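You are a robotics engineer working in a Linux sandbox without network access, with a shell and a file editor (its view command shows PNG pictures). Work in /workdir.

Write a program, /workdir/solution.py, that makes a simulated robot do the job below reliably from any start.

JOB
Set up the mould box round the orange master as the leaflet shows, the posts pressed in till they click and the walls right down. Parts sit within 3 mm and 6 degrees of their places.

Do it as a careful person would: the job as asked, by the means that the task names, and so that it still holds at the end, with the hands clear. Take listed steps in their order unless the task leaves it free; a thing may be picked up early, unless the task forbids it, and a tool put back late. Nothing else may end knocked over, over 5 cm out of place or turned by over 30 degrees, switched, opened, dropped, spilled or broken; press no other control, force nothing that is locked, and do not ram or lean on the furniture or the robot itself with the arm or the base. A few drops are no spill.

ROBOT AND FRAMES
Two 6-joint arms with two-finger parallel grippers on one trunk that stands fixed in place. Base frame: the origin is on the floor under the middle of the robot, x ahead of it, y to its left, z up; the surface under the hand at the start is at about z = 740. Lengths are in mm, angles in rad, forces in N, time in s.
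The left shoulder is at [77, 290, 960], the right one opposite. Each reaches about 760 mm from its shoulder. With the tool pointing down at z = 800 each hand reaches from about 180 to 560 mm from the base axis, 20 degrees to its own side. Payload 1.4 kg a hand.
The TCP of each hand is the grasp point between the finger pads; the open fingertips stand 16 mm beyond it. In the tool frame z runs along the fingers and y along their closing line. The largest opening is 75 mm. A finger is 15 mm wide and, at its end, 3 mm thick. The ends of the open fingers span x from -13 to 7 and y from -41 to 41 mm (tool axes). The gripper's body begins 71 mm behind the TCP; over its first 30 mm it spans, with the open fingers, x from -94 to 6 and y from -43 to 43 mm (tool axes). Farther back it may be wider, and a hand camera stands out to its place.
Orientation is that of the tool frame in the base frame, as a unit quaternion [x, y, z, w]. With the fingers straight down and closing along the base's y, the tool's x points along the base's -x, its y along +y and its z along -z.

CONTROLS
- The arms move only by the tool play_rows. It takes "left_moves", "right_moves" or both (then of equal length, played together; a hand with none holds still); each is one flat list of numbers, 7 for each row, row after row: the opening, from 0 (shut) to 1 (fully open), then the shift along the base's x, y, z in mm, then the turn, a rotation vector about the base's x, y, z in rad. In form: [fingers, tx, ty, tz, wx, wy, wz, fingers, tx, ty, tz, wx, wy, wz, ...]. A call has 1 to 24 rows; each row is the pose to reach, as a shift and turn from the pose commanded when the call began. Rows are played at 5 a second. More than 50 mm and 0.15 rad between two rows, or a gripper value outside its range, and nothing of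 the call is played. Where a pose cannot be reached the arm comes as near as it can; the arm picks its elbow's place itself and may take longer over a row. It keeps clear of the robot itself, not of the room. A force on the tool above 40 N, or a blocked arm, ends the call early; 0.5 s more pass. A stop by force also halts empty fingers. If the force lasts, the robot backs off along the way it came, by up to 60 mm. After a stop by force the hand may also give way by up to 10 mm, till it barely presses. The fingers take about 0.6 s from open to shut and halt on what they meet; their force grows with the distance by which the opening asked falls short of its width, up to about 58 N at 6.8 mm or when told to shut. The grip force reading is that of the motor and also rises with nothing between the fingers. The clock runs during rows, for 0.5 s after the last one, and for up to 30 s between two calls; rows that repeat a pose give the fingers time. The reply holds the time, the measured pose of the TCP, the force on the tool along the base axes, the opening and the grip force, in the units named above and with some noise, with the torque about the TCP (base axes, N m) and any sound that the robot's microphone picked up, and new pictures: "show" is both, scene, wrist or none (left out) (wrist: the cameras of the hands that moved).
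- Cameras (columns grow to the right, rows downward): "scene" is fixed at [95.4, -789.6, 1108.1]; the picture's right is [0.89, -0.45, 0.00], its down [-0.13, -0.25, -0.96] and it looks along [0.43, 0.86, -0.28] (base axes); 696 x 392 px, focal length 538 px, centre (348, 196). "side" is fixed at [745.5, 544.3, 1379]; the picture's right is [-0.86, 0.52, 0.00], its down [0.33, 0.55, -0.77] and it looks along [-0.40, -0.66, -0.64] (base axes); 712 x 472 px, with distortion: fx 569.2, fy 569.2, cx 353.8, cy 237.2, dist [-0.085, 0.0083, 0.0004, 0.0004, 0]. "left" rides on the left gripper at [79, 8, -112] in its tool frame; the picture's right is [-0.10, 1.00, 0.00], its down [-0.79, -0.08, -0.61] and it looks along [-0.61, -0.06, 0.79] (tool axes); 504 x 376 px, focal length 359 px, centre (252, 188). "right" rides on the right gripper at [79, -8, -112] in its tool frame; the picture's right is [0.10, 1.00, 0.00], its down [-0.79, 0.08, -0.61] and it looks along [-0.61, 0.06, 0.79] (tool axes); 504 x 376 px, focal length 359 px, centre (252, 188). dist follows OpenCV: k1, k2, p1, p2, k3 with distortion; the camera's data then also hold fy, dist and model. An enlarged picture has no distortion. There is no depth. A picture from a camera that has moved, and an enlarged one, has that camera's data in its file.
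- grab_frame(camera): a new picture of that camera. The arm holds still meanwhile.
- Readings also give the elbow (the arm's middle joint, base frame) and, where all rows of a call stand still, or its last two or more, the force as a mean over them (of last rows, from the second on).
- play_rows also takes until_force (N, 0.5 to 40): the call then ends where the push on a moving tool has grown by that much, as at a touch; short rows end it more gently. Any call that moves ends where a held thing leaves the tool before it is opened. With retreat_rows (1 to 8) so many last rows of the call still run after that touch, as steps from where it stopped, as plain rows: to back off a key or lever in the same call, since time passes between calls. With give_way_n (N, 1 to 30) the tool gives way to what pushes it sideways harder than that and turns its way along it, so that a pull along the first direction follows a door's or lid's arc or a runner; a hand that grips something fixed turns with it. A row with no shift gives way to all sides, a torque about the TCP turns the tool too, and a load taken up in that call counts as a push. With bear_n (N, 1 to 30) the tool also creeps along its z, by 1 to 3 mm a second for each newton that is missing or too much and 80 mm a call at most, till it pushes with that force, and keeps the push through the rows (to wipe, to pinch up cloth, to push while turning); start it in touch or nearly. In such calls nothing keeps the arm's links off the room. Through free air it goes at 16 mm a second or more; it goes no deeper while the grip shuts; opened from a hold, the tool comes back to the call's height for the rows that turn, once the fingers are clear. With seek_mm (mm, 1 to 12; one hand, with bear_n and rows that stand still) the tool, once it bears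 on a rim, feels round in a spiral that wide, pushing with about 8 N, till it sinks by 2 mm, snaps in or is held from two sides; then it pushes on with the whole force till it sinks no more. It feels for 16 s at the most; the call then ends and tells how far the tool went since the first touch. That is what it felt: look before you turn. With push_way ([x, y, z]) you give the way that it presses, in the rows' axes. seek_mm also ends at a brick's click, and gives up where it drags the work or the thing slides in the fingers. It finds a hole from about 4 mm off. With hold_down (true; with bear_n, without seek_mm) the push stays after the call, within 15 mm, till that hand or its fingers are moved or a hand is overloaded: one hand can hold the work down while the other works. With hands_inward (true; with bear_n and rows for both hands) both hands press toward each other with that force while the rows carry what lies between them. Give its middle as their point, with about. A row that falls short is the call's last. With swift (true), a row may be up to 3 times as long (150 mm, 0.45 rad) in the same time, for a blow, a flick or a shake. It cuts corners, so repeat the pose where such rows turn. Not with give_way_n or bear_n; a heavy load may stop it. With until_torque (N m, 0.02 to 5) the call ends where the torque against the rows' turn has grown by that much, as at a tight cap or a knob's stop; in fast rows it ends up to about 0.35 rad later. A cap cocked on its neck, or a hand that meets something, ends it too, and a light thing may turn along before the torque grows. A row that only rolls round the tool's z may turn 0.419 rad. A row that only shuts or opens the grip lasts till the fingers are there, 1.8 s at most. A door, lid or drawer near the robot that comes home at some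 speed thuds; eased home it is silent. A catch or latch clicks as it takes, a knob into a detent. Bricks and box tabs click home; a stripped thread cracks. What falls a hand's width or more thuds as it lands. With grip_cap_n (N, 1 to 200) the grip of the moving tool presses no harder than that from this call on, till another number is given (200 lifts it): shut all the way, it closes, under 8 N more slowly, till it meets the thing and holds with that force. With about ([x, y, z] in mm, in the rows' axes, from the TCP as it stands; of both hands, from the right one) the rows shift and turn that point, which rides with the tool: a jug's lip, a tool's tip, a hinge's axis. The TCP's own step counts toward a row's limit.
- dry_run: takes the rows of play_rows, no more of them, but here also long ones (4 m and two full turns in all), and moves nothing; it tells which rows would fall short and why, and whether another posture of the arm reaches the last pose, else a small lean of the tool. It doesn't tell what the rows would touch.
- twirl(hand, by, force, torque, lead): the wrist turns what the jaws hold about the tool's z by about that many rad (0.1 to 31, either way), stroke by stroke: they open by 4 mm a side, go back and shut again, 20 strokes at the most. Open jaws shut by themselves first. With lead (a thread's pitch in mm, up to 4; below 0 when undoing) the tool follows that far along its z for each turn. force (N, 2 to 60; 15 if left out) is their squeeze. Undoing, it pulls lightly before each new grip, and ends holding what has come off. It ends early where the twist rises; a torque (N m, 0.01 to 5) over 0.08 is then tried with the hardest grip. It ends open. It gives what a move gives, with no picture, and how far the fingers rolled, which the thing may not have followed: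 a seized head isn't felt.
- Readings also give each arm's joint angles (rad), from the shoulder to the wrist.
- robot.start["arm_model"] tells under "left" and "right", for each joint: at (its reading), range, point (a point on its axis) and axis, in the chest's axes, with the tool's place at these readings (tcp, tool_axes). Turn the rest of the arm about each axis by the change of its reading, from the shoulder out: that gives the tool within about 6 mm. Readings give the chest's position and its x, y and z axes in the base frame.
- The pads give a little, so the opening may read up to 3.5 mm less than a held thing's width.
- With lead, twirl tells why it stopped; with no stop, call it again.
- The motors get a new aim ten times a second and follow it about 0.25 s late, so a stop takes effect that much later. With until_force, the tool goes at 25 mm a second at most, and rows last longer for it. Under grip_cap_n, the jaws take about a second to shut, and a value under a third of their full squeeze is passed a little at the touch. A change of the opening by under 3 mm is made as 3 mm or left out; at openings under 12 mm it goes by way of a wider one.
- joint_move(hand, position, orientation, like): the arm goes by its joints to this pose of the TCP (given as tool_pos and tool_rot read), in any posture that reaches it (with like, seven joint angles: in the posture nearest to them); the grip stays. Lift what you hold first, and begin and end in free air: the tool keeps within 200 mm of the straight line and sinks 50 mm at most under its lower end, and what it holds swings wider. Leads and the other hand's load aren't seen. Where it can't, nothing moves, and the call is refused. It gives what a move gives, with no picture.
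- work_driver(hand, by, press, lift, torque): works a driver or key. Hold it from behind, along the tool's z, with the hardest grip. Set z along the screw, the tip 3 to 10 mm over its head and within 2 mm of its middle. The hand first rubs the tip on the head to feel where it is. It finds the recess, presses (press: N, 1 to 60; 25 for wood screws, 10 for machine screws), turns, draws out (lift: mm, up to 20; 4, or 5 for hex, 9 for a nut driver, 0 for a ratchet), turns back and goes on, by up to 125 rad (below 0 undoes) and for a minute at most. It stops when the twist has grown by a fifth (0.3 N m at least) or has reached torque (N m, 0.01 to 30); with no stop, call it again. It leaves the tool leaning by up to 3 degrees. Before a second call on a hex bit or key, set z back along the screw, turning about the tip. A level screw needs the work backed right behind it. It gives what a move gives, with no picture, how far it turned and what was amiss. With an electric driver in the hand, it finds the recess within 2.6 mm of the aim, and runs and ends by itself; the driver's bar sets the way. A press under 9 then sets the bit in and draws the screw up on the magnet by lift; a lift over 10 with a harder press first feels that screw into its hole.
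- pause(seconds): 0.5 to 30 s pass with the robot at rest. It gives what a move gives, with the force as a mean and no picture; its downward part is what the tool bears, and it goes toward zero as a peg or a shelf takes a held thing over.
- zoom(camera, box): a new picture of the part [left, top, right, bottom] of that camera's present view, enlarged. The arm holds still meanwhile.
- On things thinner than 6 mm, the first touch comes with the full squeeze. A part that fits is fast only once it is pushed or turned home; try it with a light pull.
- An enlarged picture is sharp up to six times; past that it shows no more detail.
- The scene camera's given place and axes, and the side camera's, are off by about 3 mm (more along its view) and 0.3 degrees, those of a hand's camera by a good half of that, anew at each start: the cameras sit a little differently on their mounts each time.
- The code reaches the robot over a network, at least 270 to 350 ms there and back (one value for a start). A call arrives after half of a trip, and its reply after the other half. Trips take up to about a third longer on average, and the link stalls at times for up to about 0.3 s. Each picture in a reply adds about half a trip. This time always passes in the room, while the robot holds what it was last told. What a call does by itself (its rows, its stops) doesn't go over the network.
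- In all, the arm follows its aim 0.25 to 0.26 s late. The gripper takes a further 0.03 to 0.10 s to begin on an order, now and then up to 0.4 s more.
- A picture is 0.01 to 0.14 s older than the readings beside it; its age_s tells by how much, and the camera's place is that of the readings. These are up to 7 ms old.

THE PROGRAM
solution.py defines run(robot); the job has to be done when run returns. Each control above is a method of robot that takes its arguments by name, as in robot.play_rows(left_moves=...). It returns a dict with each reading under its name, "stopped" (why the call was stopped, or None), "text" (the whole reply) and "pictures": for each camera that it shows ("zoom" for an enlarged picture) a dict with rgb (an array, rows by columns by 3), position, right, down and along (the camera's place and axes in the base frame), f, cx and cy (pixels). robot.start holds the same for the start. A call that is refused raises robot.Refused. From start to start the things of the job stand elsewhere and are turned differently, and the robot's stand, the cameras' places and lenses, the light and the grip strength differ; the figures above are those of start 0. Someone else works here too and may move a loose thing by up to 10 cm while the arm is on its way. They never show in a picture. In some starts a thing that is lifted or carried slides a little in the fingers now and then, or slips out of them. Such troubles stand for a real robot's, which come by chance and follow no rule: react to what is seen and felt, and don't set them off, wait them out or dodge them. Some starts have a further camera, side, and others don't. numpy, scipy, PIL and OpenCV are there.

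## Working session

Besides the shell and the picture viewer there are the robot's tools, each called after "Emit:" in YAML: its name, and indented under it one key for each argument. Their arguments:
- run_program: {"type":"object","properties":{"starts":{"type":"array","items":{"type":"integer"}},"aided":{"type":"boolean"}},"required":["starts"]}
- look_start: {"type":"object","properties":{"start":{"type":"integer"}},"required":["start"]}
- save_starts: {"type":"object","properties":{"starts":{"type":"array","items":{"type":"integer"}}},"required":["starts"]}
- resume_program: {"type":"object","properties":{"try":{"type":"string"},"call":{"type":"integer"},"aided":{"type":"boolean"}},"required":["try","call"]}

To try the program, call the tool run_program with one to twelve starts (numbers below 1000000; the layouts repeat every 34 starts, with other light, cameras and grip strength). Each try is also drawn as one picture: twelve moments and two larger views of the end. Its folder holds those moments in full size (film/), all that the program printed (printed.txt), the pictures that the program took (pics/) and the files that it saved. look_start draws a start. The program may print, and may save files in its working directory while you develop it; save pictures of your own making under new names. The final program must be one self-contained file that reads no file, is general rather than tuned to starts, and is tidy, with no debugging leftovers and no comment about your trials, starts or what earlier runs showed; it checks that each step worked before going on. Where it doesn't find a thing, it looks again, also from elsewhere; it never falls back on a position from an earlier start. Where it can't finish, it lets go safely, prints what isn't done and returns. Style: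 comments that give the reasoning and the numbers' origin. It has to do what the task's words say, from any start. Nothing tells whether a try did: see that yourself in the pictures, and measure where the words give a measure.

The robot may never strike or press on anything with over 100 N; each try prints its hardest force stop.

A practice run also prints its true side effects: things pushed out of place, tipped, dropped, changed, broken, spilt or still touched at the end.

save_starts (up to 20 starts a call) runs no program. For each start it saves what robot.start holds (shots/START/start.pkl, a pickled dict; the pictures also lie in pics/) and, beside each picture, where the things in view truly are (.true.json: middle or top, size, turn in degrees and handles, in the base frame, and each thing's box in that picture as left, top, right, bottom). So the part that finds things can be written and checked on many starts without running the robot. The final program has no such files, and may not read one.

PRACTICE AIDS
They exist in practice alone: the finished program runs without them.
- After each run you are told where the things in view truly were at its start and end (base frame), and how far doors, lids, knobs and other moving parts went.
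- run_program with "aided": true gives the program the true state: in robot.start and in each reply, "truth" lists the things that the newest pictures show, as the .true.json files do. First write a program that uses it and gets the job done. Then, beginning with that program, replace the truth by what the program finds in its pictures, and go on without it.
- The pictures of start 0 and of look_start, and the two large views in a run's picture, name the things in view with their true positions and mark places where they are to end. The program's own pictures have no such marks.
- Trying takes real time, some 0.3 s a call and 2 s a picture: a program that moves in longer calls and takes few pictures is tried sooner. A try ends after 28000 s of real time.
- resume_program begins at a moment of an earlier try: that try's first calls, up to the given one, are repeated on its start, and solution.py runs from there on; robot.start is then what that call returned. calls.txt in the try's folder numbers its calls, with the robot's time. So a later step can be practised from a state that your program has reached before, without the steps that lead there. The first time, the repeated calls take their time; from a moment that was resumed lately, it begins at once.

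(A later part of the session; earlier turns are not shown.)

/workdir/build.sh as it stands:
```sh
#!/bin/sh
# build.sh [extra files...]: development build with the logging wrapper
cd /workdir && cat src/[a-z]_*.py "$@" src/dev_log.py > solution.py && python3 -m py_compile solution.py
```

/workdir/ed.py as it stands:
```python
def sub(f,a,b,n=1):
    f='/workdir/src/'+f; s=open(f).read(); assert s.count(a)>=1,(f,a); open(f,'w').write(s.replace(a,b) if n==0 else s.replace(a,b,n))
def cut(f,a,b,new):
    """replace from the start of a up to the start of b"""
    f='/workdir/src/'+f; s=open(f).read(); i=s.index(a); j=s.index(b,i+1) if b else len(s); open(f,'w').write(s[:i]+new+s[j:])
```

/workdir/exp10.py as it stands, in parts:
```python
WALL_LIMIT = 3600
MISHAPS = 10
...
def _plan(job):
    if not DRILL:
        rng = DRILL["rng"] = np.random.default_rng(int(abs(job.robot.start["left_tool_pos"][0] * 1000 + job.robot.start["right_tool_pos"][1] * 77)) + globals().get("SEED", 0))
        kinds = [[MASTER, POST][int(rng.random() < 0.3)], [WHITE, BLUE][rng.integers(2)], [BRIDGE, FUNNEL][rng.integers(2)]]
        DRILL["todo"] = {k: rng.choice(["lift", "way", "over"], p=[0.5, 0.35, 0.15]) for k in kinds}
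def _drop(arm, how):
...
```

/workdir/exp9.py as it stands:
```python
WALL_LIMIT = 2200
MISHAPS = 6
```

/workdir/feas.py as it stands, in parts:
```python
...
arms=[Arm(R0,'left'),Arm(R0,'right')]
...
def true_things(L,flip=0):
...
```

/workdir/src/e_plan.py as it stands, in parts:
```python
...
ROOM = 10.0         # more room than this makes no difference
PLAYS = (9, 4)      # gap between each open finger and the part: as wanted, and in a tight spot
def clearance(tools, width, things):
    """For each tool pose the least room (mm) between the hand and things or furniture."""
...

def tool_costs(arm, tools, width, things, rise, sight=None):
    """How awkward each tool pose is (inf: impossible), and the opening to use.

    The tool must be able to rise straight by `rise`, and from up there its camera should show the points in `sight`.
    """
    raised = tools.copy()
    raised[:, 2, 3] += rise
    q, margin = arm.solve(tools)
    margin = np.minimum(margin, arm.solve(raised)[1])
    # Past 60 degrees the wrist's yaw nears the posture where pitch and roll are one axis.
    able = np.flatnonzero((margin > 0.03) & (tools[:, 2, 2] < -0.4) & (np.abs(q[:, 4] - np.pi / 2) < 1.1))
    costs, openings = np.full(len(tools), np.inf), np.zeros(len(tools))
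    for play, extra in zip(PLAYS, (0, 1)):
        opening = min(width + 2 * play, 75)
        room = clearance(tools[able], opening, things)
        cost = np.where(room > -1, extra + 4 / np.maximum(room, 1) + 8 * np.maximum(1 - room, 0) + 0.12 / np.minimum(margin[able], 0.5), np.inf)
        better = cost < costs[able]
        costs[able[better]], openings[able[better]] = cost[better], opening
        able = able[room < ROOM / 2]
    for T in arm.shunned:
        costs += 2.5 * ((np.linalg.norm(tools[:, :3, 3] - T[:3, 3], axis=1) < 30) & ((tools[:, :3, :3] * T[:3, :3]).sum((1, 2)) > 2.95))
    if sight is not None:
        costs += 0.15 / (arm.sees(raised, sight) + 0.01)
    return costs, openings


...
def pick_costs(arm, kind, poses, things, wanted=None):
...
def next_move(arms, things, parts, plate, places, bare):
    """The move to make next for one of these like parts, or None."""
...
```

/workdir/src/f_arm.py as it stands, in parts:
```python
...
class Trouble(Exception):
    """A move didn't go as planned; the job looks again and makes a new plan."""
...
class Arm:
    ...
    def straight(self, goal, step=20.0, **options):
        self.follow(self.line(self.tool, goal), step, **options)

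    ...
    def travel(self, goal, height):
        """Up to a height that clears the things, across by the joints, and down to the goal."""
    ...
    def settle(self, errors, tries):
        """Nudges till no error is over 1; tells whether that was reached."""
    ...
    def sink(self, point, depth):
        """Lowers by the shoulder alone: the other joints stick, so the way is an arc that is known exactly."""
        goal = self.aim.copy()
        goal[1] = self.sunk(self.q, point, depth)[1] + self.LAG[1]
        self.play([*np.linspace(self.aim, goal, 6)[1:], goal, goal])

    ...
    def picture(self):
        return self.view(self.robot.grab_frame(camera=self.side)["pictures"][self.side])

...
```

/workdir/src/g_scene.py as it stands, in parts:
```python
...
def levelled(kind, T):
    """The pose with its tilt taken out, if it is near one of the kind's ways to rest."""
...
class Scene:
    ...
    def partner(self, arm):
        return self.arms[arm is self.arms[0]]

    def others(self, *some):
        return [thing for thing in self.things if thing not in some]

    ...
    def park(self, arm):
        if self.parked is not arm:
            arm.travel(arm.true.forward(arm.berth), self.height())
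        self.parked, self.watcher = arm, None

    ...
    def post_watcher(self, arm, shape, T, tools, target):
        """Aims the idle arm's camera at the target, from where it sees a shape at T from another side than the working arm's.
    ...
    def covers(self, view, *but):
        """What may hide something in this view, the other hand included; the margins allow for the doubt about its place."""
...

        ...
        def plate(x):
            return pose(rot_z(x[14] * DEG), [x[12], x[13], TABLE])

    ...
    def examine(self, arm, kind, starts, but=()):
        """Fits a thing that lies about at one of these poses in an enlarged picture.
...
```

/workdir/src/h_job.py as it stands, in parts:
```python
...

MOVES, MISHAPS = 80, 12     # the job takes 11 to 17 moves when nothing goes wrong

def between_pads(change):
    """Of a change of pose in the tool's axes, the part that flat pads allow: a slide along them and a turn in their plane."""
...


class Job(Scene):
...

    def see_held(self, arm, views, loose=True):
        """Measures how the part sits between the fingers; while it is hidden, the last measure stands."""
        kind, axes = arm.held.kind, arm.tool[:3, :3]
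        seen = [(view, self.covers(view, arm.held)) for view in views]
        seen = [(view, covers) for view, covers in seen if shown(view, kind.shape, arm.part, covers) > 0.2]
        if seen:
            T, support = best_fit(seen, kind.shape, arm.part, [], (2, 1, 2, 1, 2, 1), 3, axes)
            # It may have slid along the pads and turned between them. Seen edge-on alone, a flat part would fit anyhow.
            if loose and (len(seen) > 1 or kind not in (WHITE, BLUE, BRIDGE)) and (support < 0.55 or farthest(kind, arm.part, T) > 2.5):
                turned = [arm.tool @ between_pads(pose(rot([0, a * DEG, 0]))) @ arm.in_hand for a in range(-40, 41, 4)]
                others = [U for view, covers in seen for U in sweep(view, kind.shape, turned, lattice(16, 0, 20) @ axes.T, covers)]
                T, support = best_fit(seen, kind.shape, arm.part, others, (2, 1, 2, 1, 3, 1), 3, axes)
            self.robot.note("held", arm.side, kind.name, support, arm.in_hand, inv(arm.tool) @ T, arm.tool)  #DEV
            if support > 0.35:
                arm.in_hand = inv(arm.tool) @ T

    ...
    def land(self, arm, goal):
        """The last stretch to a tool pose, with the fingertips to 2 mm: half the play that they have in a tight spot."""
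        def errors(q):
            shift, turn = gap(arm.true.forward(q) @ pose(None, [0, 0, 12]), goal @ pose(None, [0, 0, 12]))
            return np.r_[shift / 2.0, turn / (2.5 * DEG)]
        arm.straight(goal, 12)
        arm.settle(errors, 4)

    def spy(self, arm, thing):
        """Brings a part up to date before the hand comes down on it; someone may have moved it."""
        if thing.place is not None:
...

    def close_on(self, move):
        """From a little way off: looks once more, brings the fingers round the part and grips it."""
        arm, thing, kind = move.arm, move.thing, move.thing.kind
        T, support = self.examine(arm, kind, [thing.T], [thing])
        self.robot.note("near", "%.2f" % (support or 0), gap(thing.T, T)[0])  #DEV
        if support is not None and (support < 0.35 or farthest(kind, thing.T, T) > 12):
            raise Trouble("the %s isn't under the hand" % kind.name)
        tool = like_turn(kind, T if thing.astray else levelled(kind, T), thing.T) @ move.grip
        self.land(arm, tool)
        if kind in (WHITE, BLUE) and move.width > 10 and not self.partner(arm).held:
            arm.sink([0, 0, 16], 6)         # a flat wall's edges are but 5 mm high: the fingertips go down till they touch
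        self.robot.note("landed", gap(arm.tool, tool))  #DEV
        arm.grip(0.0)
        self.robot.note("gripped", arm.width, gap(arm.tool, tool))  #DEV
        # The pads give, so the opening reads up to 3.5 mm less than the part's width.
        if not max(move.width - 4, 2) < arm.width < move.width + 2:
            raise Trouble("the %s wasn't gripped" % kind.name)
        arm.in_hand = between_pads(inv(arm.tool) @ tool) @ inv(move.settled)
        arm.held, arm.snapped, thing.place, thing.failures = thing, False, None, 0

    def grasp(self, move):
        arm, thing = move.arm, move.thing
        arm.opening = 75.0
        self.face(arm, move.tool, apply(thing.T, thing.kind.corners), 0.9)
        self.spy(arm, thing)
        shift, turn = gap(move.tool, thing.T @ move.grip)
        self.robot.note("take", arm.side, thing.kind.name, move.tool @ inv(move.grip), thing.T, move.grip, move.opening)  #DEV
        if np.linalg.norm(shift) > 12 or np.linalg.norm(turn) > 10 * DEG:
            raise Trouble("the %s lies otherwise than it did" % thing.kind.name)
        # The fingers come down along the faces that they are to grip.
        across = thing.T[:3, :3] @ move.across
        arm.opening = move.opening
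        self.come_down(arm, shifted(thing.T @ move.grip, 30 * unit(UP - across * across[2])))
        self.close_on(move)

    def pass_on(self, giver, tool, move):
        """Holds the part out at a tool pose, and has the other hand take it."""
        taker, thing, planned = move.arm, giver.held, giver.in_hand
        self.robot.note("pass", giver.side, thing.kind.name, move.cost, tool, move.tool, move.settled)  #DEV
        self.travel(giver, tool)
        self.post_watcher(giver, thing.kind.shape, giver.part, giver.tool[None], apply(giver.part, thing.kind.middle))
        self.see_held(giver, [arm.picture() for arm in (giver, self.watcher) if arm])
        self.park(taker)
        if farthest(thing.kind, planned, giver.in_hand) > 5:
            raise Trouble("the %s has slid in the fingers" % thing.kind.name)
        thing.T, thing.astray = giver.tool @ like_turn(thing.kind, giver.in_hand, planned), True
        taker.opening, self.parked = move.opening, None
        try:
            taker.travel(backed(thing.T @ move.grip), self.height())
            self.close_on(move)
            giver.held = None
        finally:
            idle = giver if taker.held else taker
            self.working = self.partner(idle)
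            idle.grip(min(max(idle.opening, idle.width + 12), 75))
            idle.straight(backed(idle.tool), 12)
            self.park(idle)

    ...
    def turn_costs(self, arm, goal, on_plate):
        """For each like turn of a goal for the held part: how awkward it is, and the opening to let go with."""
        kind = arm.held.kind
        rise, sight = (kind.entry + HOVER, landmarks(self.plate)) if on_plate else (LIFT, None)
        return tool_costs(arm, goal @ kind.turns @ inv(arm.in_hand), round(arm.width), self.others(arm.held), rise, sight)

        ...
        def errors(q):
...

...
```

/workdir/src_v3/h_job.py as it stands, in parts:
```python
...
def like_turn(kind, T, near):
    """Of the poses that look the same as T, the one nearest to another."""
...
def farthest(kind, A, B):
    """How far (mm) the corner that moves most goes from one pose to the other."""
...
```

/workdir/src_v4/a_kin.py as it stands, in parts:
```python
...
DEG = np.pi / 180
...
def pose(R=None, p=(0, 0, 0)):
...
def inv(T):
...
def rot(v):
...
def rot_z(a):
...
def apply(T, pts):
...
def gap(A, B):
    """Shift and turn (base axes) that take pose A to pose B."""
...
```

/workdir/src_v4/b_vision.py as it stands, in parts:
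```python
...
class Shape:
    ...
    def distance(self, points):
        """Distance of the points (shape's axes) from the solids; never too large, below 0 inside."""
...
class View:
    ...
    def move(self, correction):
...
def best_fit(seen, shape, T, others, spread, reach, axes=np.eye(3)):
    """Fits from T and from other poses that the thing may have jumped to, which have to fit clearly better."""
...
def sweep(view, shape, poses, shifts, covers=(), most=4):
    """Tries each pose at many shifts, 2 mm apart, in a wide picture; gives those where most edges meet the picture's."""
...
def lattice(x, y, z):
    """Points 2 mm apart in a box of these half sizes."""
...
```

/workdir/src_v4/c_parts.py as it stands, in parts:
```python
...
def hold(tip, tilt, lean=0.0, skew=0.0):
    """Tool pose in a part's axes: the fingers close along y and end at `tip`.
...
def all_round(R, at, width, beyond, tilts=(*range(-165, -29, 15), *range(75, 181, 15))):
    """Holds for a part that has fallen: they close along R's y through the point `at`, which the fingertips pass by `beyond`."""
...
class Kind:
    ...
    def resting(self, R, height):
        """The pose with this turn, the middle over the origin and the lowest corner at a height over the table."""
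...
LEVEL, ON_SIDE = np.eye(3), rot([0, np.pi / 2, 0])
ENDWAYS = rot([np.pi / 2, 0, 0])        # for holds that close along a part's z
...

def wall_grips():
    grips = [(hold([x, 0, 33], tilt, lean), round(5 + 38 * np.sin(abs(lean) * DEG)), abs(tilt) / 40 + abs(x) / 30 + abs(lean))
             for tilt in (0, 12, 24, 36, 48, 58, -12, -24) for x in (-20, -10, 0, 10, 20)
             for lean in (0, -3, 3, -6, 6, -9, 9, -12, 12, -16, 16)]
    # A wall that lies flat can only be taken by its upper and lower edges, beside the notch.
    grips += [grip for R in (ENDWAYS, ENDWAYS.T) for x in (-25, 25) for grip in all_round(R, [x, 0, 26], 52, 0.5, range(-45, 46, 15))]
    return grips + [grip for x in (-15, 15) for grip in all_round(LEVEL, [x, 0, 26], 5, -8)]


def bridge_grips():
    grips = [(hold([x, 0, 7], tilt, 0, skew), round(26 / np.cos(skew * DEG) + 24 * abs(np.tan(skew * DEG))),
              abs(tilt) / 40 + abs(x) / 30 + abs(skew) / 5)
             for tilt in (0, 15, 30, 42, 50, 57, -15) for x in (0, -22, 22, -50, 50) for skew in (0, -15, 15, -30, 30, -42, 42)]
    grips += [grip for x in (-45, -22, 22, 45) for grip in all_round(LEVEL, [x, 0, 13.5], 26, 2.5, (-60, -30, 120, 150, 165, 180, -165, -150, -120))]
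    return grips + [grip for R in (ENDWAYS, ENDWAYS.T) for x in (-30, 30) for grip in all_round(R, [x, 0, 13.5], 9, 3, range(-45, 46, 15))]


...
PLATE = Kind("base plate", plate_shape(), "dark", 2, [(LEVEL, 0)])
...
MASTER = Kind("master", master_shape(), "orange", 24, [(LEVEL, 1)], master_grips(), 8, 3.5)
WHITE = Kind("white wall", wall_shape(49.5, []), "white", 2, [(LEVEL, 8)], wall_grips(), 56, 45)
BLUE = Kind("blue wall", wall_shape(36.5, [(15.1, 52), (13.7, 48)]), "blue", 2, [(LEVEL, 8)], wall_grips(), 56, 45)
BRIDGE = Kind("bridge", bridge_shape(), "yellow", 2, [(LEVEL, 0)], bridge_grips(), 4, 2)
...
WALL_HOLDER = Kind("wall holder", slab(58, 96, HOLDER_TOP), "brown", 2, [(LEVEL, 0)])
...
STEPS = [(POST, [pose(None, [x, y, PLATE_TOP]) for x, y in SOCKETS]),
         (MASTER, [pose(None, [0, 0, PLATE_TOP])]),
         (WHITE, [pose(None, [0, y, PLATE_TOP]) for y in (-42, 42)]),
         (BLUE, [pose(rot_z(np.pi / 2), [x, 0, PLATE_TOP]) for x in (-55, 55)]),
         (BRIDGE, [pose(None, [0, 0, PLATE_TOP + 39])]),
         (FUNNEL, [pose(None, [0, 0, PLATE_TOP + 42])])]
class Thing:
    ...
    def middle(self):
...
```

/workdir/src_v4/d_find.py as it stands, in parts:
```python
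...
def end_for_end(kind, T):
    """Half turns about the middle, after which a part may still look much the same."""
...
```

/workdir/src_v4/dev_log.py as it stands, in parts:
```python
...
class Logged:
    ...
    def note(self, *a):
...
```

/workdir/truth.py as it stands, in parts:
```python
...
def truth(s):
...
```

```bash
cd /workdir && export OMP_NUM_THREADS=1 OPENBLAS_NUM_THREADS=1 && cat > /tmp/e4.py <<'EOF'
import sys; sys.path.insert(0,'/workdir')
from ed import *
sub('e_plan.py','''def tool_costs(arm, tools, width, things, rise, sight=None):
    """How awkward each tool pose is (inf: impossible), and the opening to use.

    The tool must be able to rise straight by `rise`, and from up there its camera should show the points in `sight`.
    """''','''def tool_costs(arm, tools, width, things, rise, sight=None, spare=0.03):
    """How awkward each tool pose is (inf: impossible), and the opening to use.

    The tool must be able to rise straight by `rise`, and from up there its camera should show the points in `sight`.
    Each joint keeps `spare` rad off its limit.
    """''')
sub('e_plan.py','''    able = np.flatnonzero((margin > 0.03) & (tools[:, 2, 2] < -0.4) & (np.abs(q[:, 4] - np.pi / 2) < 1.1))
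    costs, openings = np.full(len(tools), np.inf), np.zeros(len(tools))
    for play, extra in zip(PLAYS, (0, 1)):
        opening = min(width + 2 * play, 75)
        room = clearance(tools[able], opening, things)
        cost = np.where(room > -1, extra + 4 / np.maximum(room, 1) + 8 * np.maximum(1 - room, 0) + 0.12 / np.minimum(margin[able], 0.5), np.inf)
''','''    able = np.flatnonzero((margin > spare) & (tools[:, 2, 2] < -0.4) & (np.abs(q[:, 4] - np.pi / 2) < 1.1))
    costs, openings, shut = np.full(len(tools), np.inf), np.zeros(len(tools)), np.zeros(len(tools))
    # The open fingers may straddle something that they would meet as they shut.
    shut[able] = clearance(tools[able], width, things)
    able = able[shut[able] > -1]
    for play, extra in zip(PLAYS, (0, 1)):
        opening = min(width + 2 * play, 75)
        room = np.minimum(clearance(tools[able], opening, things), shut[able])
        cost = np.where(room > -1, extra + 4 / np.maximum(room, 1) + 8 * np.maximum(1 - room, 0) + 0.12 / np.clip(margin[able], 0.03, 0.5), np.inf)
''')
sub('e_plan.py','able = able[room < ROOM / 2]','able = able[room < np.minimum(shut[able], ROOM / 2)]')
sub('h_job.py','''        return tool_costs(arm, goal @ kind.turns @ inv(arm.in_hand), round(arm.width), self.others(arm.held), rise, sight)''',
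'''        # The plan kept 0.03 rad off the limits; a millimetre of difference in the grip shouldn't undo it.
        return tool_costs(arm, goal @ kind.turns @ inv(arm.in_hand), round(arm.width), self.others(arm.held), rise, sight, -0.03)''')
cut('c_parts.py','def wall_grips','def bridge_grips','''def wall_grips(half):
    grips = [(hold([x, 0, 33], tilt, lean), round(5 + 38 * np.sin(abs(lean) * DEG)), abs(tilt) / 40 + abs(x) / 30 + abs(lean))
             for tilt in (0, 12, 24, 36, 48, 58, -12, -24) for x in (-20, -10, 0, 10, 20)
             for lean in (0, -3, 3, -6, 6, -9, 9, -12, 12, -16, 16)]
    # A wall that lies flat can only be taken by its upper and lower edges: beside the notch, or at an end that juts out.
    grips += [grip for R in (ENDWAYS, ENDWAYS.T) for x in (-25, 25, 3.5 - half, half - 3.5)
              for grip in all_round(R, [x, 0, 26], 52, 0.5, range(-45, 46, 15))]
    # One that leans on something is taken by its faces, if need be only 9 mm from an edge.
    grips += [grip for x in (-15, 15) for grip in all_round(LEVEL, [x, 0, 26], 5, -8)]
    return grips + [(hold([x, 0, z], tilt), 5, 5) for x in (9 - half, -20, 20, half - 9) for z in (9, 43) for tilt in range(-165, 181, 15)
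                    if np.cos(tilt * DEG) * (z - 26) > 0 or np.sin(tilt * DEG) * x > 20]


''')
sub('c_parts.py','[(LEVEL, 8)], wall_grips(), 56, 45)\nBLUE','[(LEVEL, 8)], wall_grips(49.5), 56, 45)\nBLUE')
sub('c_parts.py','[(LEVEL, 8)], wall_grips(), 56, 45)\nBRIDGE','[(LEVEL, 8)], wall_grips(36.5), 56, 45)\nBRIDGE')
EOF
python3 /tmp/e4.py; ./build.sh exp9.py; python3 - <<'EOF'
import sys; sys.path.insert(0,'/workdir')
from feas import *
T=hold([0,0,0],60); print(T[:3,2])
print(len(WHITE.holds),len(BLUE.holds))
EOF
```

```text
[ 0.87  0.   -0.5 ]
646 638
```

```bash
cd /workdir && export OMP_NUM_THREADS=1 OPENBLAS_NUM_THREADS=1 && sed -i 's/or np.sin(tilt \* DEG) \* x > 20\]/or np.sin(tilt * DEG) * x < -20]/; s/(hold(\[x, 0, z\], tilt), 5, 5)/(hold([x, 0, z], tilt), 5, 6)/' src/c_parts.py && ./build.sh exp9.py && cat > t40.py <<'EOF'
# can fallen walls be taken?
from feas import *
from multiprocessing import Pool
import collections
def one(s):
    rng=np.random.default_rng(s); out=[]
    for kind in (WHITE,BLUE):
      for case in 'ABCD' if kind is WHITE else 'BCCD':
        things=true_things(truth(s)); plate=[t for t in things if t.kind is PLATE][0]; rack=[t for t in things if t.kind is WALL_HOLDER][0]
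        for a in arms: a.far=max([625]+[apply(t.T,t.kind.corners)[:,0].max() for t in things])
        for k,places in STEPS:
            if k is kind: break
            for t,P in zip([t for t in things if t.kind is k],places): t.T=plate.T@P; t.place=P; t.home=True
        parts=[t for t in things if t.kind is kind]; ys=[apply(inv(rack.T),p.middle)[1] for p in parts]
        i=int(np.argmax(np.abs(ys))) if case=='C' else rng.integers(2); p,y0=parts[i],ys[i]; o=parts[1-i]; P=dict(STEPS)[kind]
        o.T=plate.T@P[0]; o.place=P[0]; o.home=True
        sg=rng.choice([-1,1]) if abs(y0)<50 else -np.sign(y0); flip=rng.integers(2)
        def mk(edge,ang,sg):  # lower edge at (y,z), rising at ang toward sg
            zz=np.array([0,sg*np.cos(ang),np.sin(ang)]); x=np.array([1.,0,0]); T=pose(np.stack([x,np.cross(zz,x),zz],1),[rng.normal()*3,*edge])
            return rack.T@(end_for_end(kind,T)[0] if flip else T)
        if case=='A':
            d=rng.choice([44.5,44.5,rng.uniform(20,44)]); ang=np.arccos(d/52) if d<44 else 14*DEG
            p.T=mk((y0+sg*(45.5-2.5*np.sin(ang)-52*np.cos(ang)),21.2 if d>44 else 20+2.5*np.cos(ang)),ang,sg); case+='s' if d<44 else ''
        elif case=='B':
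            if kind is WHITE: continue
            p.T=mk((y0,22.5),0,sg)
        elif case=='C':
            ang=rng.uniform(25,65)*DEG; sg=np.sign(y0); p.T=mk((sg*(96+20/np.tan(ang)+2.5/np.sin(ang)-2.5*np.cos(ang)/np.tan(ang)),2.5*np.cos(ang)),ang,-sg)
        else:
            for _ in range(200):
                T=pose(rot_z(rng.uniform(0,7)),[*(p.middle[:2]+rng.normal(size=2)*60),0])@kind.resting(rot([np.pi/2,0,0]),0)
                pts=apply(T,kind.shape.points)
                if pts[:,0].max()<arms[0].far+15 and all(t.kind.bulk.distance(apply(inv(t.T),pts+[0,0,5])).min()>2 for t in things if t is not p): break
            p.T=T
        p.astray=True; m=next_move(arms,things,[p],plate,np.array(P[1:]),lambda s,r:True)
        own=None if m is None else pick_costs(m.arm,kind,[p.T],[t for t in things if t is not p])[0].min()
        out.append((kind.name[0]+case,own,p.middle.round(),s))
    return out
if __name__=='__main__':
    with Pool(2) as p: R=[r for rs in p.map(one,range(34)) for r in rs]
    for k in sorted({r[0] for r in R}):
        c=[r for r in R if r[0]==k]; ok=[r[1] for r in c if r[1] is not None]
        print(k,len(c),'ok',len(ok),'cost<12:',sum(x<12 for x in ok),'fail at',[tuple(r[2][:2].astype(int).tolist()) for r in c if r[1] is None][:12])
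EOF
timeout 550 python3 t40.py
```

```text
bB 34 ok 31 cost<12: 31 fail at [(592, -176), (575, -185), (578, -217)]
bC 68 ok 60 cost<12: 55 fail at [(573, -173), (647, -302), (567, -159), (648, -209), (643, -194), (527, -244), (513, -220), (605, -105)]
bD 34 ok 24 cost<12: 19 fail at [(676, -196), (668, -96), (663, -161), (592, -76), (588, -97), (625, 5), (645, -340), (665, -125), (641, -357), (670, -131)]
wA 22 ok 17 cost<12: 0 fail at [(550, -173), (363, -139), (536, -219), (543, -170), (515, -153)]
wAs 12 ok 8 cost<12: 8 fail at [(436, -279), (508, -166), (586, -276), (548, -96)]
wC 34 ok 24 cost<12: 21 fail at [(439, -181), (413, -175), (284, -283), (304, -208), (343, -158), (430, -206), (408, -128), (421, -223), (429, -319), (365, -228)]
wD 34 ok 28 cost<12: 23 fail at [(617, -58), (654, 7), (589, -81), (616, -79), (592, -38), (728, -28)]
```

```bash
cd /workdir && export OMP_NUM_THREADS=1 OPENBLAS_NUM_THREADS=1 && cat > /tmp/e5.py <<'EOF'
import sys; sys.path.insert(0,'/workdir')
from ed import *
sub('h_job.py','''                turned = [arm.tool @ between_pads(pose(rot([0, a * DEG, 0]))) @ arm.in_hand for a in range(-40, 41, 4)]
                others = [U for view, covers in seen for U in sweep(view, kind.shape, turned, lattice(16, 0, 20) @ axes.T, covers)]
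                T, support = best_fit(seen, kind.shape, arm.part, others, (2, 1, 2, 1, 3, 1), 3, axes)
''','''                T, support = best_fit(seen, kind.shape, arm.part, self.slides(arm, seen, 0), (2, 1, 2, 1, 3, 1), 3, axes)
''')
sub('h_job.py','''    def see_held(self''','''    def slides(self, arm, seen, aside):
        """The likeliest poses of a held part that has slid along the pads and turned between them; a camera may be off by `aside`."""
        turned = [arm.tool @ between_pads(pose(rot([0, a * DEG, 0]))) @ arm.in_hand for a in range(-40, 41, 4)]
        shifts = lattice(16 + aside, aside / 2, 20 + aside) @ arm.tool[:3, :3].T
        return [T for view, covers in seen for T in sweep(view, arm.held.kind.shape, turned, shifts, covers)]

    def see_held(self''')
sub('h_job.py','''            # It may have slid along the pads and turned between them. Seen edge-on alone, a flat part would fit anyhow.''','''            # Seen edge-on alone, a flat part would seem to have slid anywhere.''')
cut('h_job.py','    def close_on(','    def grasp(','''    def close_on(self, move, sure=False):
        """From a little way off: looks once more, unless `sure` also whether the part is there, and grips it."""
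        arm, thing, kind = move.arm, move.thing, move.thing.kind
        T, support = self.examine(arm, kind, [thing.T], [thing])
        self.robot.note("near", "%.2f" % (support or 0), gap(thing.T, T)[0])  #DEV
        if support is not None and (support < 0.35 and not sure or farthest(kind, thing.T, T) > 14):
            raise Trouble("the %s isn't under the hand" % kind.name)
        tool = like_turn(kind, T if thing.astray else levelled(kind, T), thing.T) @ move.grip
        self.land(arm, tool)
        self.robot.note("landed", gap(arm.tool, tool))  #DEV
        if kind in (WHITE, BLUE) and move.width > 40 and not self.partner(arm).held:
            arm.sink([0, 0, 16], 6)         # a flat wall's edges are but 5 mm high: the fingertips go down till they touch
        arm.grip(0.0)
        self.robot.note("gripped", arm.width, gap(arm.tool, tool))  #DEV
        # The pads give, so the opening reads up to 3.5 mm less than the part's width.
        if not max(move.width - 4, 2) < arm.width < move.width + 2:
            raise Trouble("the %s wasn't gripped" % kind.name)
        arm.in_hand = between_pads(inv(arm.tool) @ tool) @ inv(move.settled)
        arm.held, arm.snapped, thing.place, thing.failures = thing, False, None, 0

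''')
cut('h_job.py','    def pass_on(','        taker.opening, self.parked','''    def pass_on(self, giver, tool, move):
        """Holds the part out at a tool pose, and has the other hand take it."""
        taker, thing, kind = move.arm, giver.held, giver.held.kind
        self.robot.note("pass", giver.side, thing.kind.name, move.cost, tool, move.tool, move.settled)  #DEV
        self.travel(giver, tool)
        thing.T, thing.astray, support = giver.part, True, 0
        # In such postures the arms disagree by up to 10 mm, so the taker first sees for itself where the part is.
        self.post_watcher(giver, kind.shape, thing.T, giver.tool[None], thing.middle)
        if self.watcher:
            view = taker.picture()
            seen = [(view, self.covers(view, thing))]
            T, support = best_fit(seen, kind.shape, thing.T, self.slides(giver, seen, 8), (3, 2, 3, 2, 3, 2), 6, giver.tool[:3, :3])
            self.robot.note("offered", kind.name, support, thing.T, T, view.pose)  #DEV
            self.park(taker)
            thing.T = like_turn(kind, T, thing.T) if support > 0.4 else thing.T
        if farthest(kind, giver.part, thing.T) > 14:
            giver.in_hand = between_pads(inv(giver.tool) @ thing.T @ inv(giver.in_hand)) @ giver.in_hand
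            raise Trouble("the %s has slid in the fingers" % kind.name)
''')
sub('h_job.py','''            self.close_on(move)
            giver.held = None''','''            self.close_on(move, support > 0.4)
            giver.held = None''')
sub('h_job.py','''        arm.straight(goal, 12)
        arm.settle(errors, 4)
''','''        arm.straight(goal, 12)
        if np.abs(errors(arm.q)).max() > 6:
            raise Trouble("the %s hand has met something" % arm.side)
        arm.settle(errors, 4)
''')
sub('h_job.py','MOVES, MISHAPS = 80, 12 ','MOVES, MISHAPS = 100, 20')
EOF
python3 /tmp/e5.py; ./build.sh exp9.py; cat > t41.py <<'EOF'
# first landing errors
import pickle,glob,numpy as np
E=[]
for d in sorted(glob.glob('runs/01[89]*')):
    D=pickle.load(open(d+'/log.pkl','rb')); N=D['notes']
    for a,b in zip(N,N[1:]):
        if a[1]=='near' and b[1]=='nudge': E.append((np.abs(b[2]).max(),d[5:],b[0],b[2].round(1)))
E.sort(key=lambda e:-e[0]); print(len(E)); [print(e) for e in E[:12]]
EOF
python3 t41.py
```

```text
104
(np.float64(14.862263044422889), '018_start67', 701, array([  1. ,   0.3, -14.9,   0.2,   0. ,   0.1]))
(np.float64(14.775108364702191), '018_start67', 684, array([  1.3,   0.6, -14.8,   0.1,  -0. ,  -0.2]))
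(np.float64(14.605078314803393), '018_start67', 395, array([  0.1,   0.9, -14.6,   0.2,   0. ,   0.1]))
(np.float64(13.968262398763727), '018_start67', 412, array([  0.7,  -0.4, -14. ,   0.2,  -0. ,  -0. ]))
(np.float64(12.2377511208457), '019_start77', 499, array([ -0.5,  -0.4, -12.2,  -0.3,   0.2,  -0.1]))
(np.float64(5.037816597252913), '019_start77', 809, array([-2.8, -1.8, -5. , -0.4,  0.5, -0.2]))
(np.float64(3.6470102051533786), '018_start64', 757, array([ 1.3,  0.9,  3.6,  0.1, -0.3, -0. ]))
(np.float64(2.745765154997599), '018_start96', 305, array([ 2.7,  0. ,  1.6,  0. , -0.5, -0.1]))
(np.float64(2.6527253318676003), '019_start50', 624, array([ 1.5, -1.8,  2.7, -0.2, -0.2,  0.1]))
(np.float64(2.5844493967741755), '018_start81', 607, array([ 0.9, -0.1,  2.6, -0.2, -0.2,  0. ]))
(np.float64(2.5554747518115164), '018_start84', 631, array([ 0.8, -0.8,  2.6, -0.2, -0.2,  0.1]))
(np.float64(2.5340480764279505), '019_start81', 616, array([ 1.6, -0.5,  2.5, -0. , -0.4,  0. ]))
```

```bash
cd /workdir && sed -e 's/^        kinds = .*/        kinds = [WHITE, BLUE, FUNNEL]/' -e 's/p=\[0.5, 0.35, 0.15\]/p=[0.6, 0.3, 0.1]/' -e 's/^MISHAPS = 10/MISHAPS = 14; SEED = 1/' -e 's/^WALL_LIMIT = 3600/WALL_LIMIT = 3000/' exp10.py > exp11.py && ./build.sh exp11.py
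```

```text
(no output)
```

Emit:
run_program:
  starts: [89,81,64,66,87,77,68,71,73,78,79,85]
  aided: true

```text
start 89: the program ran to its end; ended at 1771 s after 857 calls; force stops 0; side effects: none; picture: runs/020_start89/film.png
truly, at the start (base frame, mm): mould base plate middle [392.0, 46.0, 752.0], turned -23.0 degrees; fluted master model middle [586.0, 53.0, 756.0], turned 145.0 degrees; long white wall middle [371.0, -195.0, 774.0], turned -65.0 degrees; notched blue wall middle [415.0, -174.0, 774.0], turned -65.0 degrees; long white wall middle [458.0, -154.0, 774.0], turned -65.0 degrees; notched blue wall middle [502.0, -133.0, 774.0], turned -65.0 degrees; yellow bridge bar middle [648.0, 217.0, 749.0], turned 75.0 degrees; red pouring funnel middle [289.0, 198.0, 763.0], turned 142.0 degrees; slotted corner post middle [393.0, 355.0, 750.0], turned 139.0 degrees; slotted corner post middle [432.0, 207.0, 783.0], turned -86.0 degrees; slotted corner post middle [449.0, 318.0, 750.0], turned -1.0 degrees; slotted corner post middle [484.0, 211.0, 783.0], turned -86.0 degrees; small orange stud middle [441.0, -412.0, 760.0], turned -90.0 degrees; large teal stud middle [441.0, -370.0, 760.0], turned -90.0 degrees; small orange stud middle [441.0, -328.0, 760.0], turned -90.0 degrees; large teal stud middle [483.0, -412.0, 760.0], turned -90.0 degrees
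truly, at the end (base frame, mm): mould base plate middle [392.0, 46.0, 752.0], turned -23.0 degrees; fluted master model middle [392.0, 47.0, 772.0], turned 151.0 degrees; long white wall middle [376.0, 8.0, 782.0], turned -23.0 degrees; notched blue wall middle [342.0, 68.0, 782.0], turned 66.0 degrees; long white wall middle [408.0, 85.0, 782.0], turned -23.0 degrees; notched blue wall middle [617.0, -86.0, 754.0], turned -69.0 degrees; yellow bridge bar middle [648.0, 217.0, 749.0], turned 75.0 degrees; red pouring funnel middle [289.0, 198.0, 763.0], turned 142.0 degrees; slotted corner post middle [358.0, 107.0, 780.0], turned 67.0 degrees; slotted corner post middle [426.0, -14.0, 780.0], turned 67.0 degrees; slotted corner post middle [325.0, 30.0, 780.0], turned 67.0 degrees; slotted corner post middle [459.0, 63.0, 780.0], turned -113.0 degrees; small orange stud middle [441.0, -412.0, 760.0], turned -90.0 degrees; large teal stud middle [441.0, -370.0, 760.0], turned -90.0 degrees; small orange stud middle [441.0, -328.0, 760.0], turned -90.0 degrees; large teal stud middle [483.0, -412.0, 760.0], turned -90.0 degrees
cal 14 1.4 [array([ 0.1, -0.1, -0.2, -0.2,  0.6,  0. ]), array([0.2, 0.2, 0.3, 0.4, 1.9, 0.6])]
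DRILL white wall lift [ 453. -157.  811.] 499
TROUBLE Moved the white wall slipped out 502
TROUBLE Trouble the white wall wasn't gripped 527
DRILL blue wall lift [ 508. -135.  815.] 637
TROUBLE Moved the blue wall slipped out 640
TROUBLE Trouble the right hand has met something 660
TROUBLE Moved the blue wall isn't where it was 670
TROUBLE Trouble the right hand has met something 687
TROUBLE Moved the right hand has met something 697
TROUBLE Trouble the right hand has met something 723
TROUBLE Moved the right hand has met something 731
TROUBLE Moved the blue wall isn't where it was 751
TROUBLE Moved no way was found to move a blue wall 804
TROUBLE Moved no way was found to move a blue wall 818
TROUBLE Moved no way was found to move a blue wall 830
TROUBLE Moved no way was found to move a blue wall 842
TROUBLE Moved no way was found to move a blue wall 854
Stopped: no way was found to move a blue wall.
Not built in: 1 x blue wall, 1 x bridge, 1 x funnel.
cpu 276 s, wall 1644 s, 857 calls {'play_rows': [459, 575.4], 'joint_move': [2, 0.6], 'grab_frame': [187, 108.7], 'zoom': [207, 130.2], 'pause': [2, 0.8]}

start 81: the program ran to its end; ended at 1712 s after 681 calls; force stops 0; side effects: none; picture: runs/020_start81/film.png
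truly, at the start (base frame, mm): mould base plate middle [560.0, -39.0, 752.0], turned 72.0 degrees; fluted master model middle [354.0, -134.0, 756.0], turned 123.0 degrees; long white wall middle [473.0, -235.0, 774.0], turned -110.0 degrees; notched blue wall middle [518.0, -251.0, 774.0], turned -110.0 degrees; long white wall middle [564.0, -267.0, 774.0], turned -110.0 degrees; notched blue wall middle [609.0, -284.0, 774.0], turned -110.0 degrees; yellow bridge bar middle [480.0, 294.0, 749.0], turned 90.0 degrees; red pouring funnel middle [552.0, 347.0, 763.0], turned 102.0 degrees; slotted corner post middle [409.0, 231.0, 750.0], turned -16.0 degrees; slotted corner post middle [350.0, 132.0, 750.0], turned -117.0 degrees; slotted corner post middle [496.0, 160.0, 783.0], turned -90.0 degrees; slotted corner post middle [496.0, 108.0, 783.0], turned -90.0 degrees; large teal stud middle [441.0, -470.0, 760.0], turned -90.0 degrees; small orange stud middle [441.0, -428.0, 760.0], turned -90.0 degrees; small orange stud middle [441.0, -512.0, 760.0], turned -90.0 degrees; stud holder middle [462.0, -470.0, 749.0], turned -90.0 degrees
truly, at the end (base frame, mm): mould base plate middle [560.0, -39.0, 752.0], turned 72.0 degrees; fluted master model middle [560.0, -39.0, 772.0], turned 90.0 degrees; long white wall middle [473.0, -235.0, 774.0], turned -110.0 degrees; notched blue wall middle [518.0, -251.0, 774.0], turned -110.0 degrees; long white wall middle [612.0, -120.0, 789.0], turned -17.0 degrees; notched blue wall middle [609.0, -284.0, 774.0], turned -110.0 degrees; yellow bridge bar middle [480.0, 294.0, 749.0], turned 90.0 degrees; red pouring funnel middle [552.0, 347.0, 763.0], turned 102.0 degrees; slotted corner post middle [503.0, -78.0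, 780.0], turned 162.0 degrees; slotted corner post middle [538.0, 27.0, 780.0], turned 161.0 degrees; slotted corner post middle [583.0, -104.0, 780.0], turned -109.0 degrees; slotted corner post middle [617.0, 1.0, 780.0], turned -109.0 degrees; small orange stud middle [441.0, -428.0, 760.0], turned -90.0 degrees; large teal stud middle [441.0, -470.0, 760.0], turned -90.0 degrees; small orange stud middle [441.0, -512.0, 760.0], turned -90.0 degrees; stud holder middle [462.0, -470.0, 749.0], turned -90.0 degrees
cal 14 1.5 [array([ 0.2,  0.3, -0.6,  1.3, -0.5,  2.6]), array([ 0.2, -0.1, -0.4, -1.4,  0.2, -4.2])]
TROUBLE Trouble the post isn't under the hand 296
TROUBLE Moved the post isn't where it was 305
DRILL white wall way [ 583. -193.  867.] 493
TROUBLE Moved the white wall slipped out 496
TROUBLE Trouble the white wall wasn't gripped 521
TROUBLE Moved the white wall isn't under the hand 528
TROUBLE Moved the white wall isn't where it was 543
TROUBLE Trouble the white wall isn't under the hand 562
TROUBLE Moved the white wall isn't under the hand 569
TROUBLE Trouble the white wall wasn't gripped 588
TROUBLE Moved the white wall wasn't gripped 597
TROUBLE Moved the white wall isn't where it was 612
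TROUBLE Trouble the white wall wasn't gripped 642
TROUBLE Moved the white wall wasn't gripped 651
TROUBLE Moved the white wall isn't where it was 663
TROUBLE Moved the white wall isn't where it was 678
Stopped: the white wall isn't where it was.
Not built in: 2 x white wall, 2 x blue wall, 1 x bridge, 1 x funnel.
cpu 880 s, wall 2223 s, 681 calls {'play_rows': [364, 494.3], 'joint_move': [3, 1.3], 'grab_frame': [146, 81.8], 'zoom': [167, 102.9], 'pause': [1, 0.4]}

start 64: the program ran to its end; ended at 1643 s after 820 calls; force stops 0; side effects: none; picture: runs/020_start64/film.png
truly, at the start (base frame, mm): mould base plate middle [466.0, 34.0, 752.0], turned -7.0 degrees; fluted master model middle [603.0, 137.0, 756.0], turned 164.0 degrees; long white wall middle [496.0, -201.0, 774.0], turned -63.0 degrees; notched blue wall middle [539.0, -180.0, 774.0], turned -63.0 degrees; long white wall middle [582.0, -158.0, 774.0], turned -63.0 degrees; notched blue wall middle [625.0, -137.0, 774.0], turned -63.0 degrees; yellow bridge bar middle [700.0, 199.0, 749.0], turned 88.0 degrees; red pouring funnel middle [604.0, -29.0, 763.0], turned 82.0 degrees; slotted corner post middle [392.0, 281.0, 750.0], turned -71.0 degrees; slotted corner post middle [422.0, 235.0, 750.0], turned 75.0 degrees; slotted corner post middle [502.0, 345.0, 750.0], turned 95.0 degrees; slotted corner post middle [528.0, 214.0, 783.0], turned -90.0 degrees; post holder middle [502.0, 240.0, 750.0], turned -90.0 degrees; small orange stud middle [491.0, -412.0, 760.0], turned -90.0 degrees; funnel holder middle [616.0, 305.0, 752.0], turned -90.0 degrees; large teal stud middle [491.0, -370.0, 760.0], turned -90.0 degrees
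truly, at the end (base frame, mm): mould base plate middle [466.0, 34.0, 752.0], turned -7.0 degrees; fluted master model middle [466.0, 34.0, 772.0], turned 172.0 degrees; long white wall middle [471.0, 75.0, 782.0], turned -7.0 degrees; notched blue wall middle [521.0, 27.0, 782.0], turned 83.0 degrees; long white wall middle [461.0, -8.0, 782.0], turned -7.0 degrees; notched blue wall middle [411.0, 40.0, 782.0], turned 83.0 degrees; yellow bridge bar middle [465.0, 33.0, 805.0], turned -7.0 degrees; red pouring funnel middle [466.0, 32.0, 822.0], turned -142.0 degrees; slotted corner post middle [526.0, 69.0, 780.0], turned -97.0 degrees; slotted corner post middle [407.0, -2.0, 780.0], turned 173.0 degrees; slotted corner post middle [417.0, 82.0, 780.0], turned 83.0 degrees; slotted corner post middle [516.0, -15.0, 780.0], turned -98.0 degrees; small orange stud middle [491.0, -412.0, 760.0], turned -90.0 degrees; large teal stud middle [491.0, -370.0, 760.0], turned -90.0 degrees; small orange stud middle [491.0, -328.0, 760.0], turned -90.0 degrees; stud holder middle [512.0, -370.0, 749.0], turned -90.0 degrees
cal 14 1.6 [array([-0.1, -0.1,  0.5,  2.3, -0.2, -2.7]), array([-0.1, -0.2,  0.1,  2.2,  0.6, -3.3])]
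DRILL white wall lift [ 494. -203.  819.] 454
TROUBLE Moved the white wall slipped out 457
TROUBLE Trouble the white wall wasn't gripped 477
TROUBLE Trouble the blue wall lies otherwise than it did 569
DRILL blue wall lift [ 550. -176.  797.] 580
TROUBLE Moved the blue wall slipped out 583
TROUBLE Trouble the blue wall lies otherwise than it did 642
TROUBLE Trouble the bridge lies otherwise than it did 704
DRILL funnel lift [600. -33. 781.] 752
TROUBLE Moved the funnel slipped out 755
The mould box is set up.
cpu 226 s, wall 1577 s, 820 calls {'play_rows': [454, 602.5], 'joint_move': [2, 0.7], 'grab_frame': [160, 98.3], 'zoom': [201, 132.5], 'pause': [3, 1.3]}

start 66: the program ran to its end; ended at 1422 s after 732 calls; force stops 0; side effects: none; picture: runs/020_start66/film.png
truly, at the start (base frame, mm): mould base plate middle [472.0, 73.0, 752.0], turned -7.0 degrees; fluted master model middle [533.0, 375.0, 756.0], turned -111.0 degrees; long white wall middle [445.0, -184.0, 774.0], turned -64.0 degrees; notched blue wall middle [488.0, -163.0, 774.0], turned -64.0 degrees; long white wall middle [532.0, -142.0, 774.0], turned -64.0 degrees; notched blue wall middle [575.0, -122.0, 774.0], turned -64.0 degrees; yellow bridge bar middle [682.0, 74.0, 749.0], turned -114.0 degrees; red pouring funnel middle [744.0, 330.0, 763.0], turned 121.0 degrees; slotted corner post middle [453.0, 240.0, 750.0], turned -79.0 degrees; slotted corner post middle [537.0, 214.0, 783.0], turned -72.0 degrees; slotted corner post middle [570.0, 280.0, 783.0], turned -72.0 degrees; slotted corner post middle [586.0, 230.0, 783.0], turned -72.0 degrees; small orange stud middle [541.0, -412.0, 760.0], turned -90.0 degrees; large teal stud middle [541.0, -370.0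, 760.0], turned -90.0 degrees; small orange stud middle [541.0, -328.0, 760.0], turned -90.0 degrees; stud holder middle [562.0, -370.0, 749.0], turned -90.0 degrees
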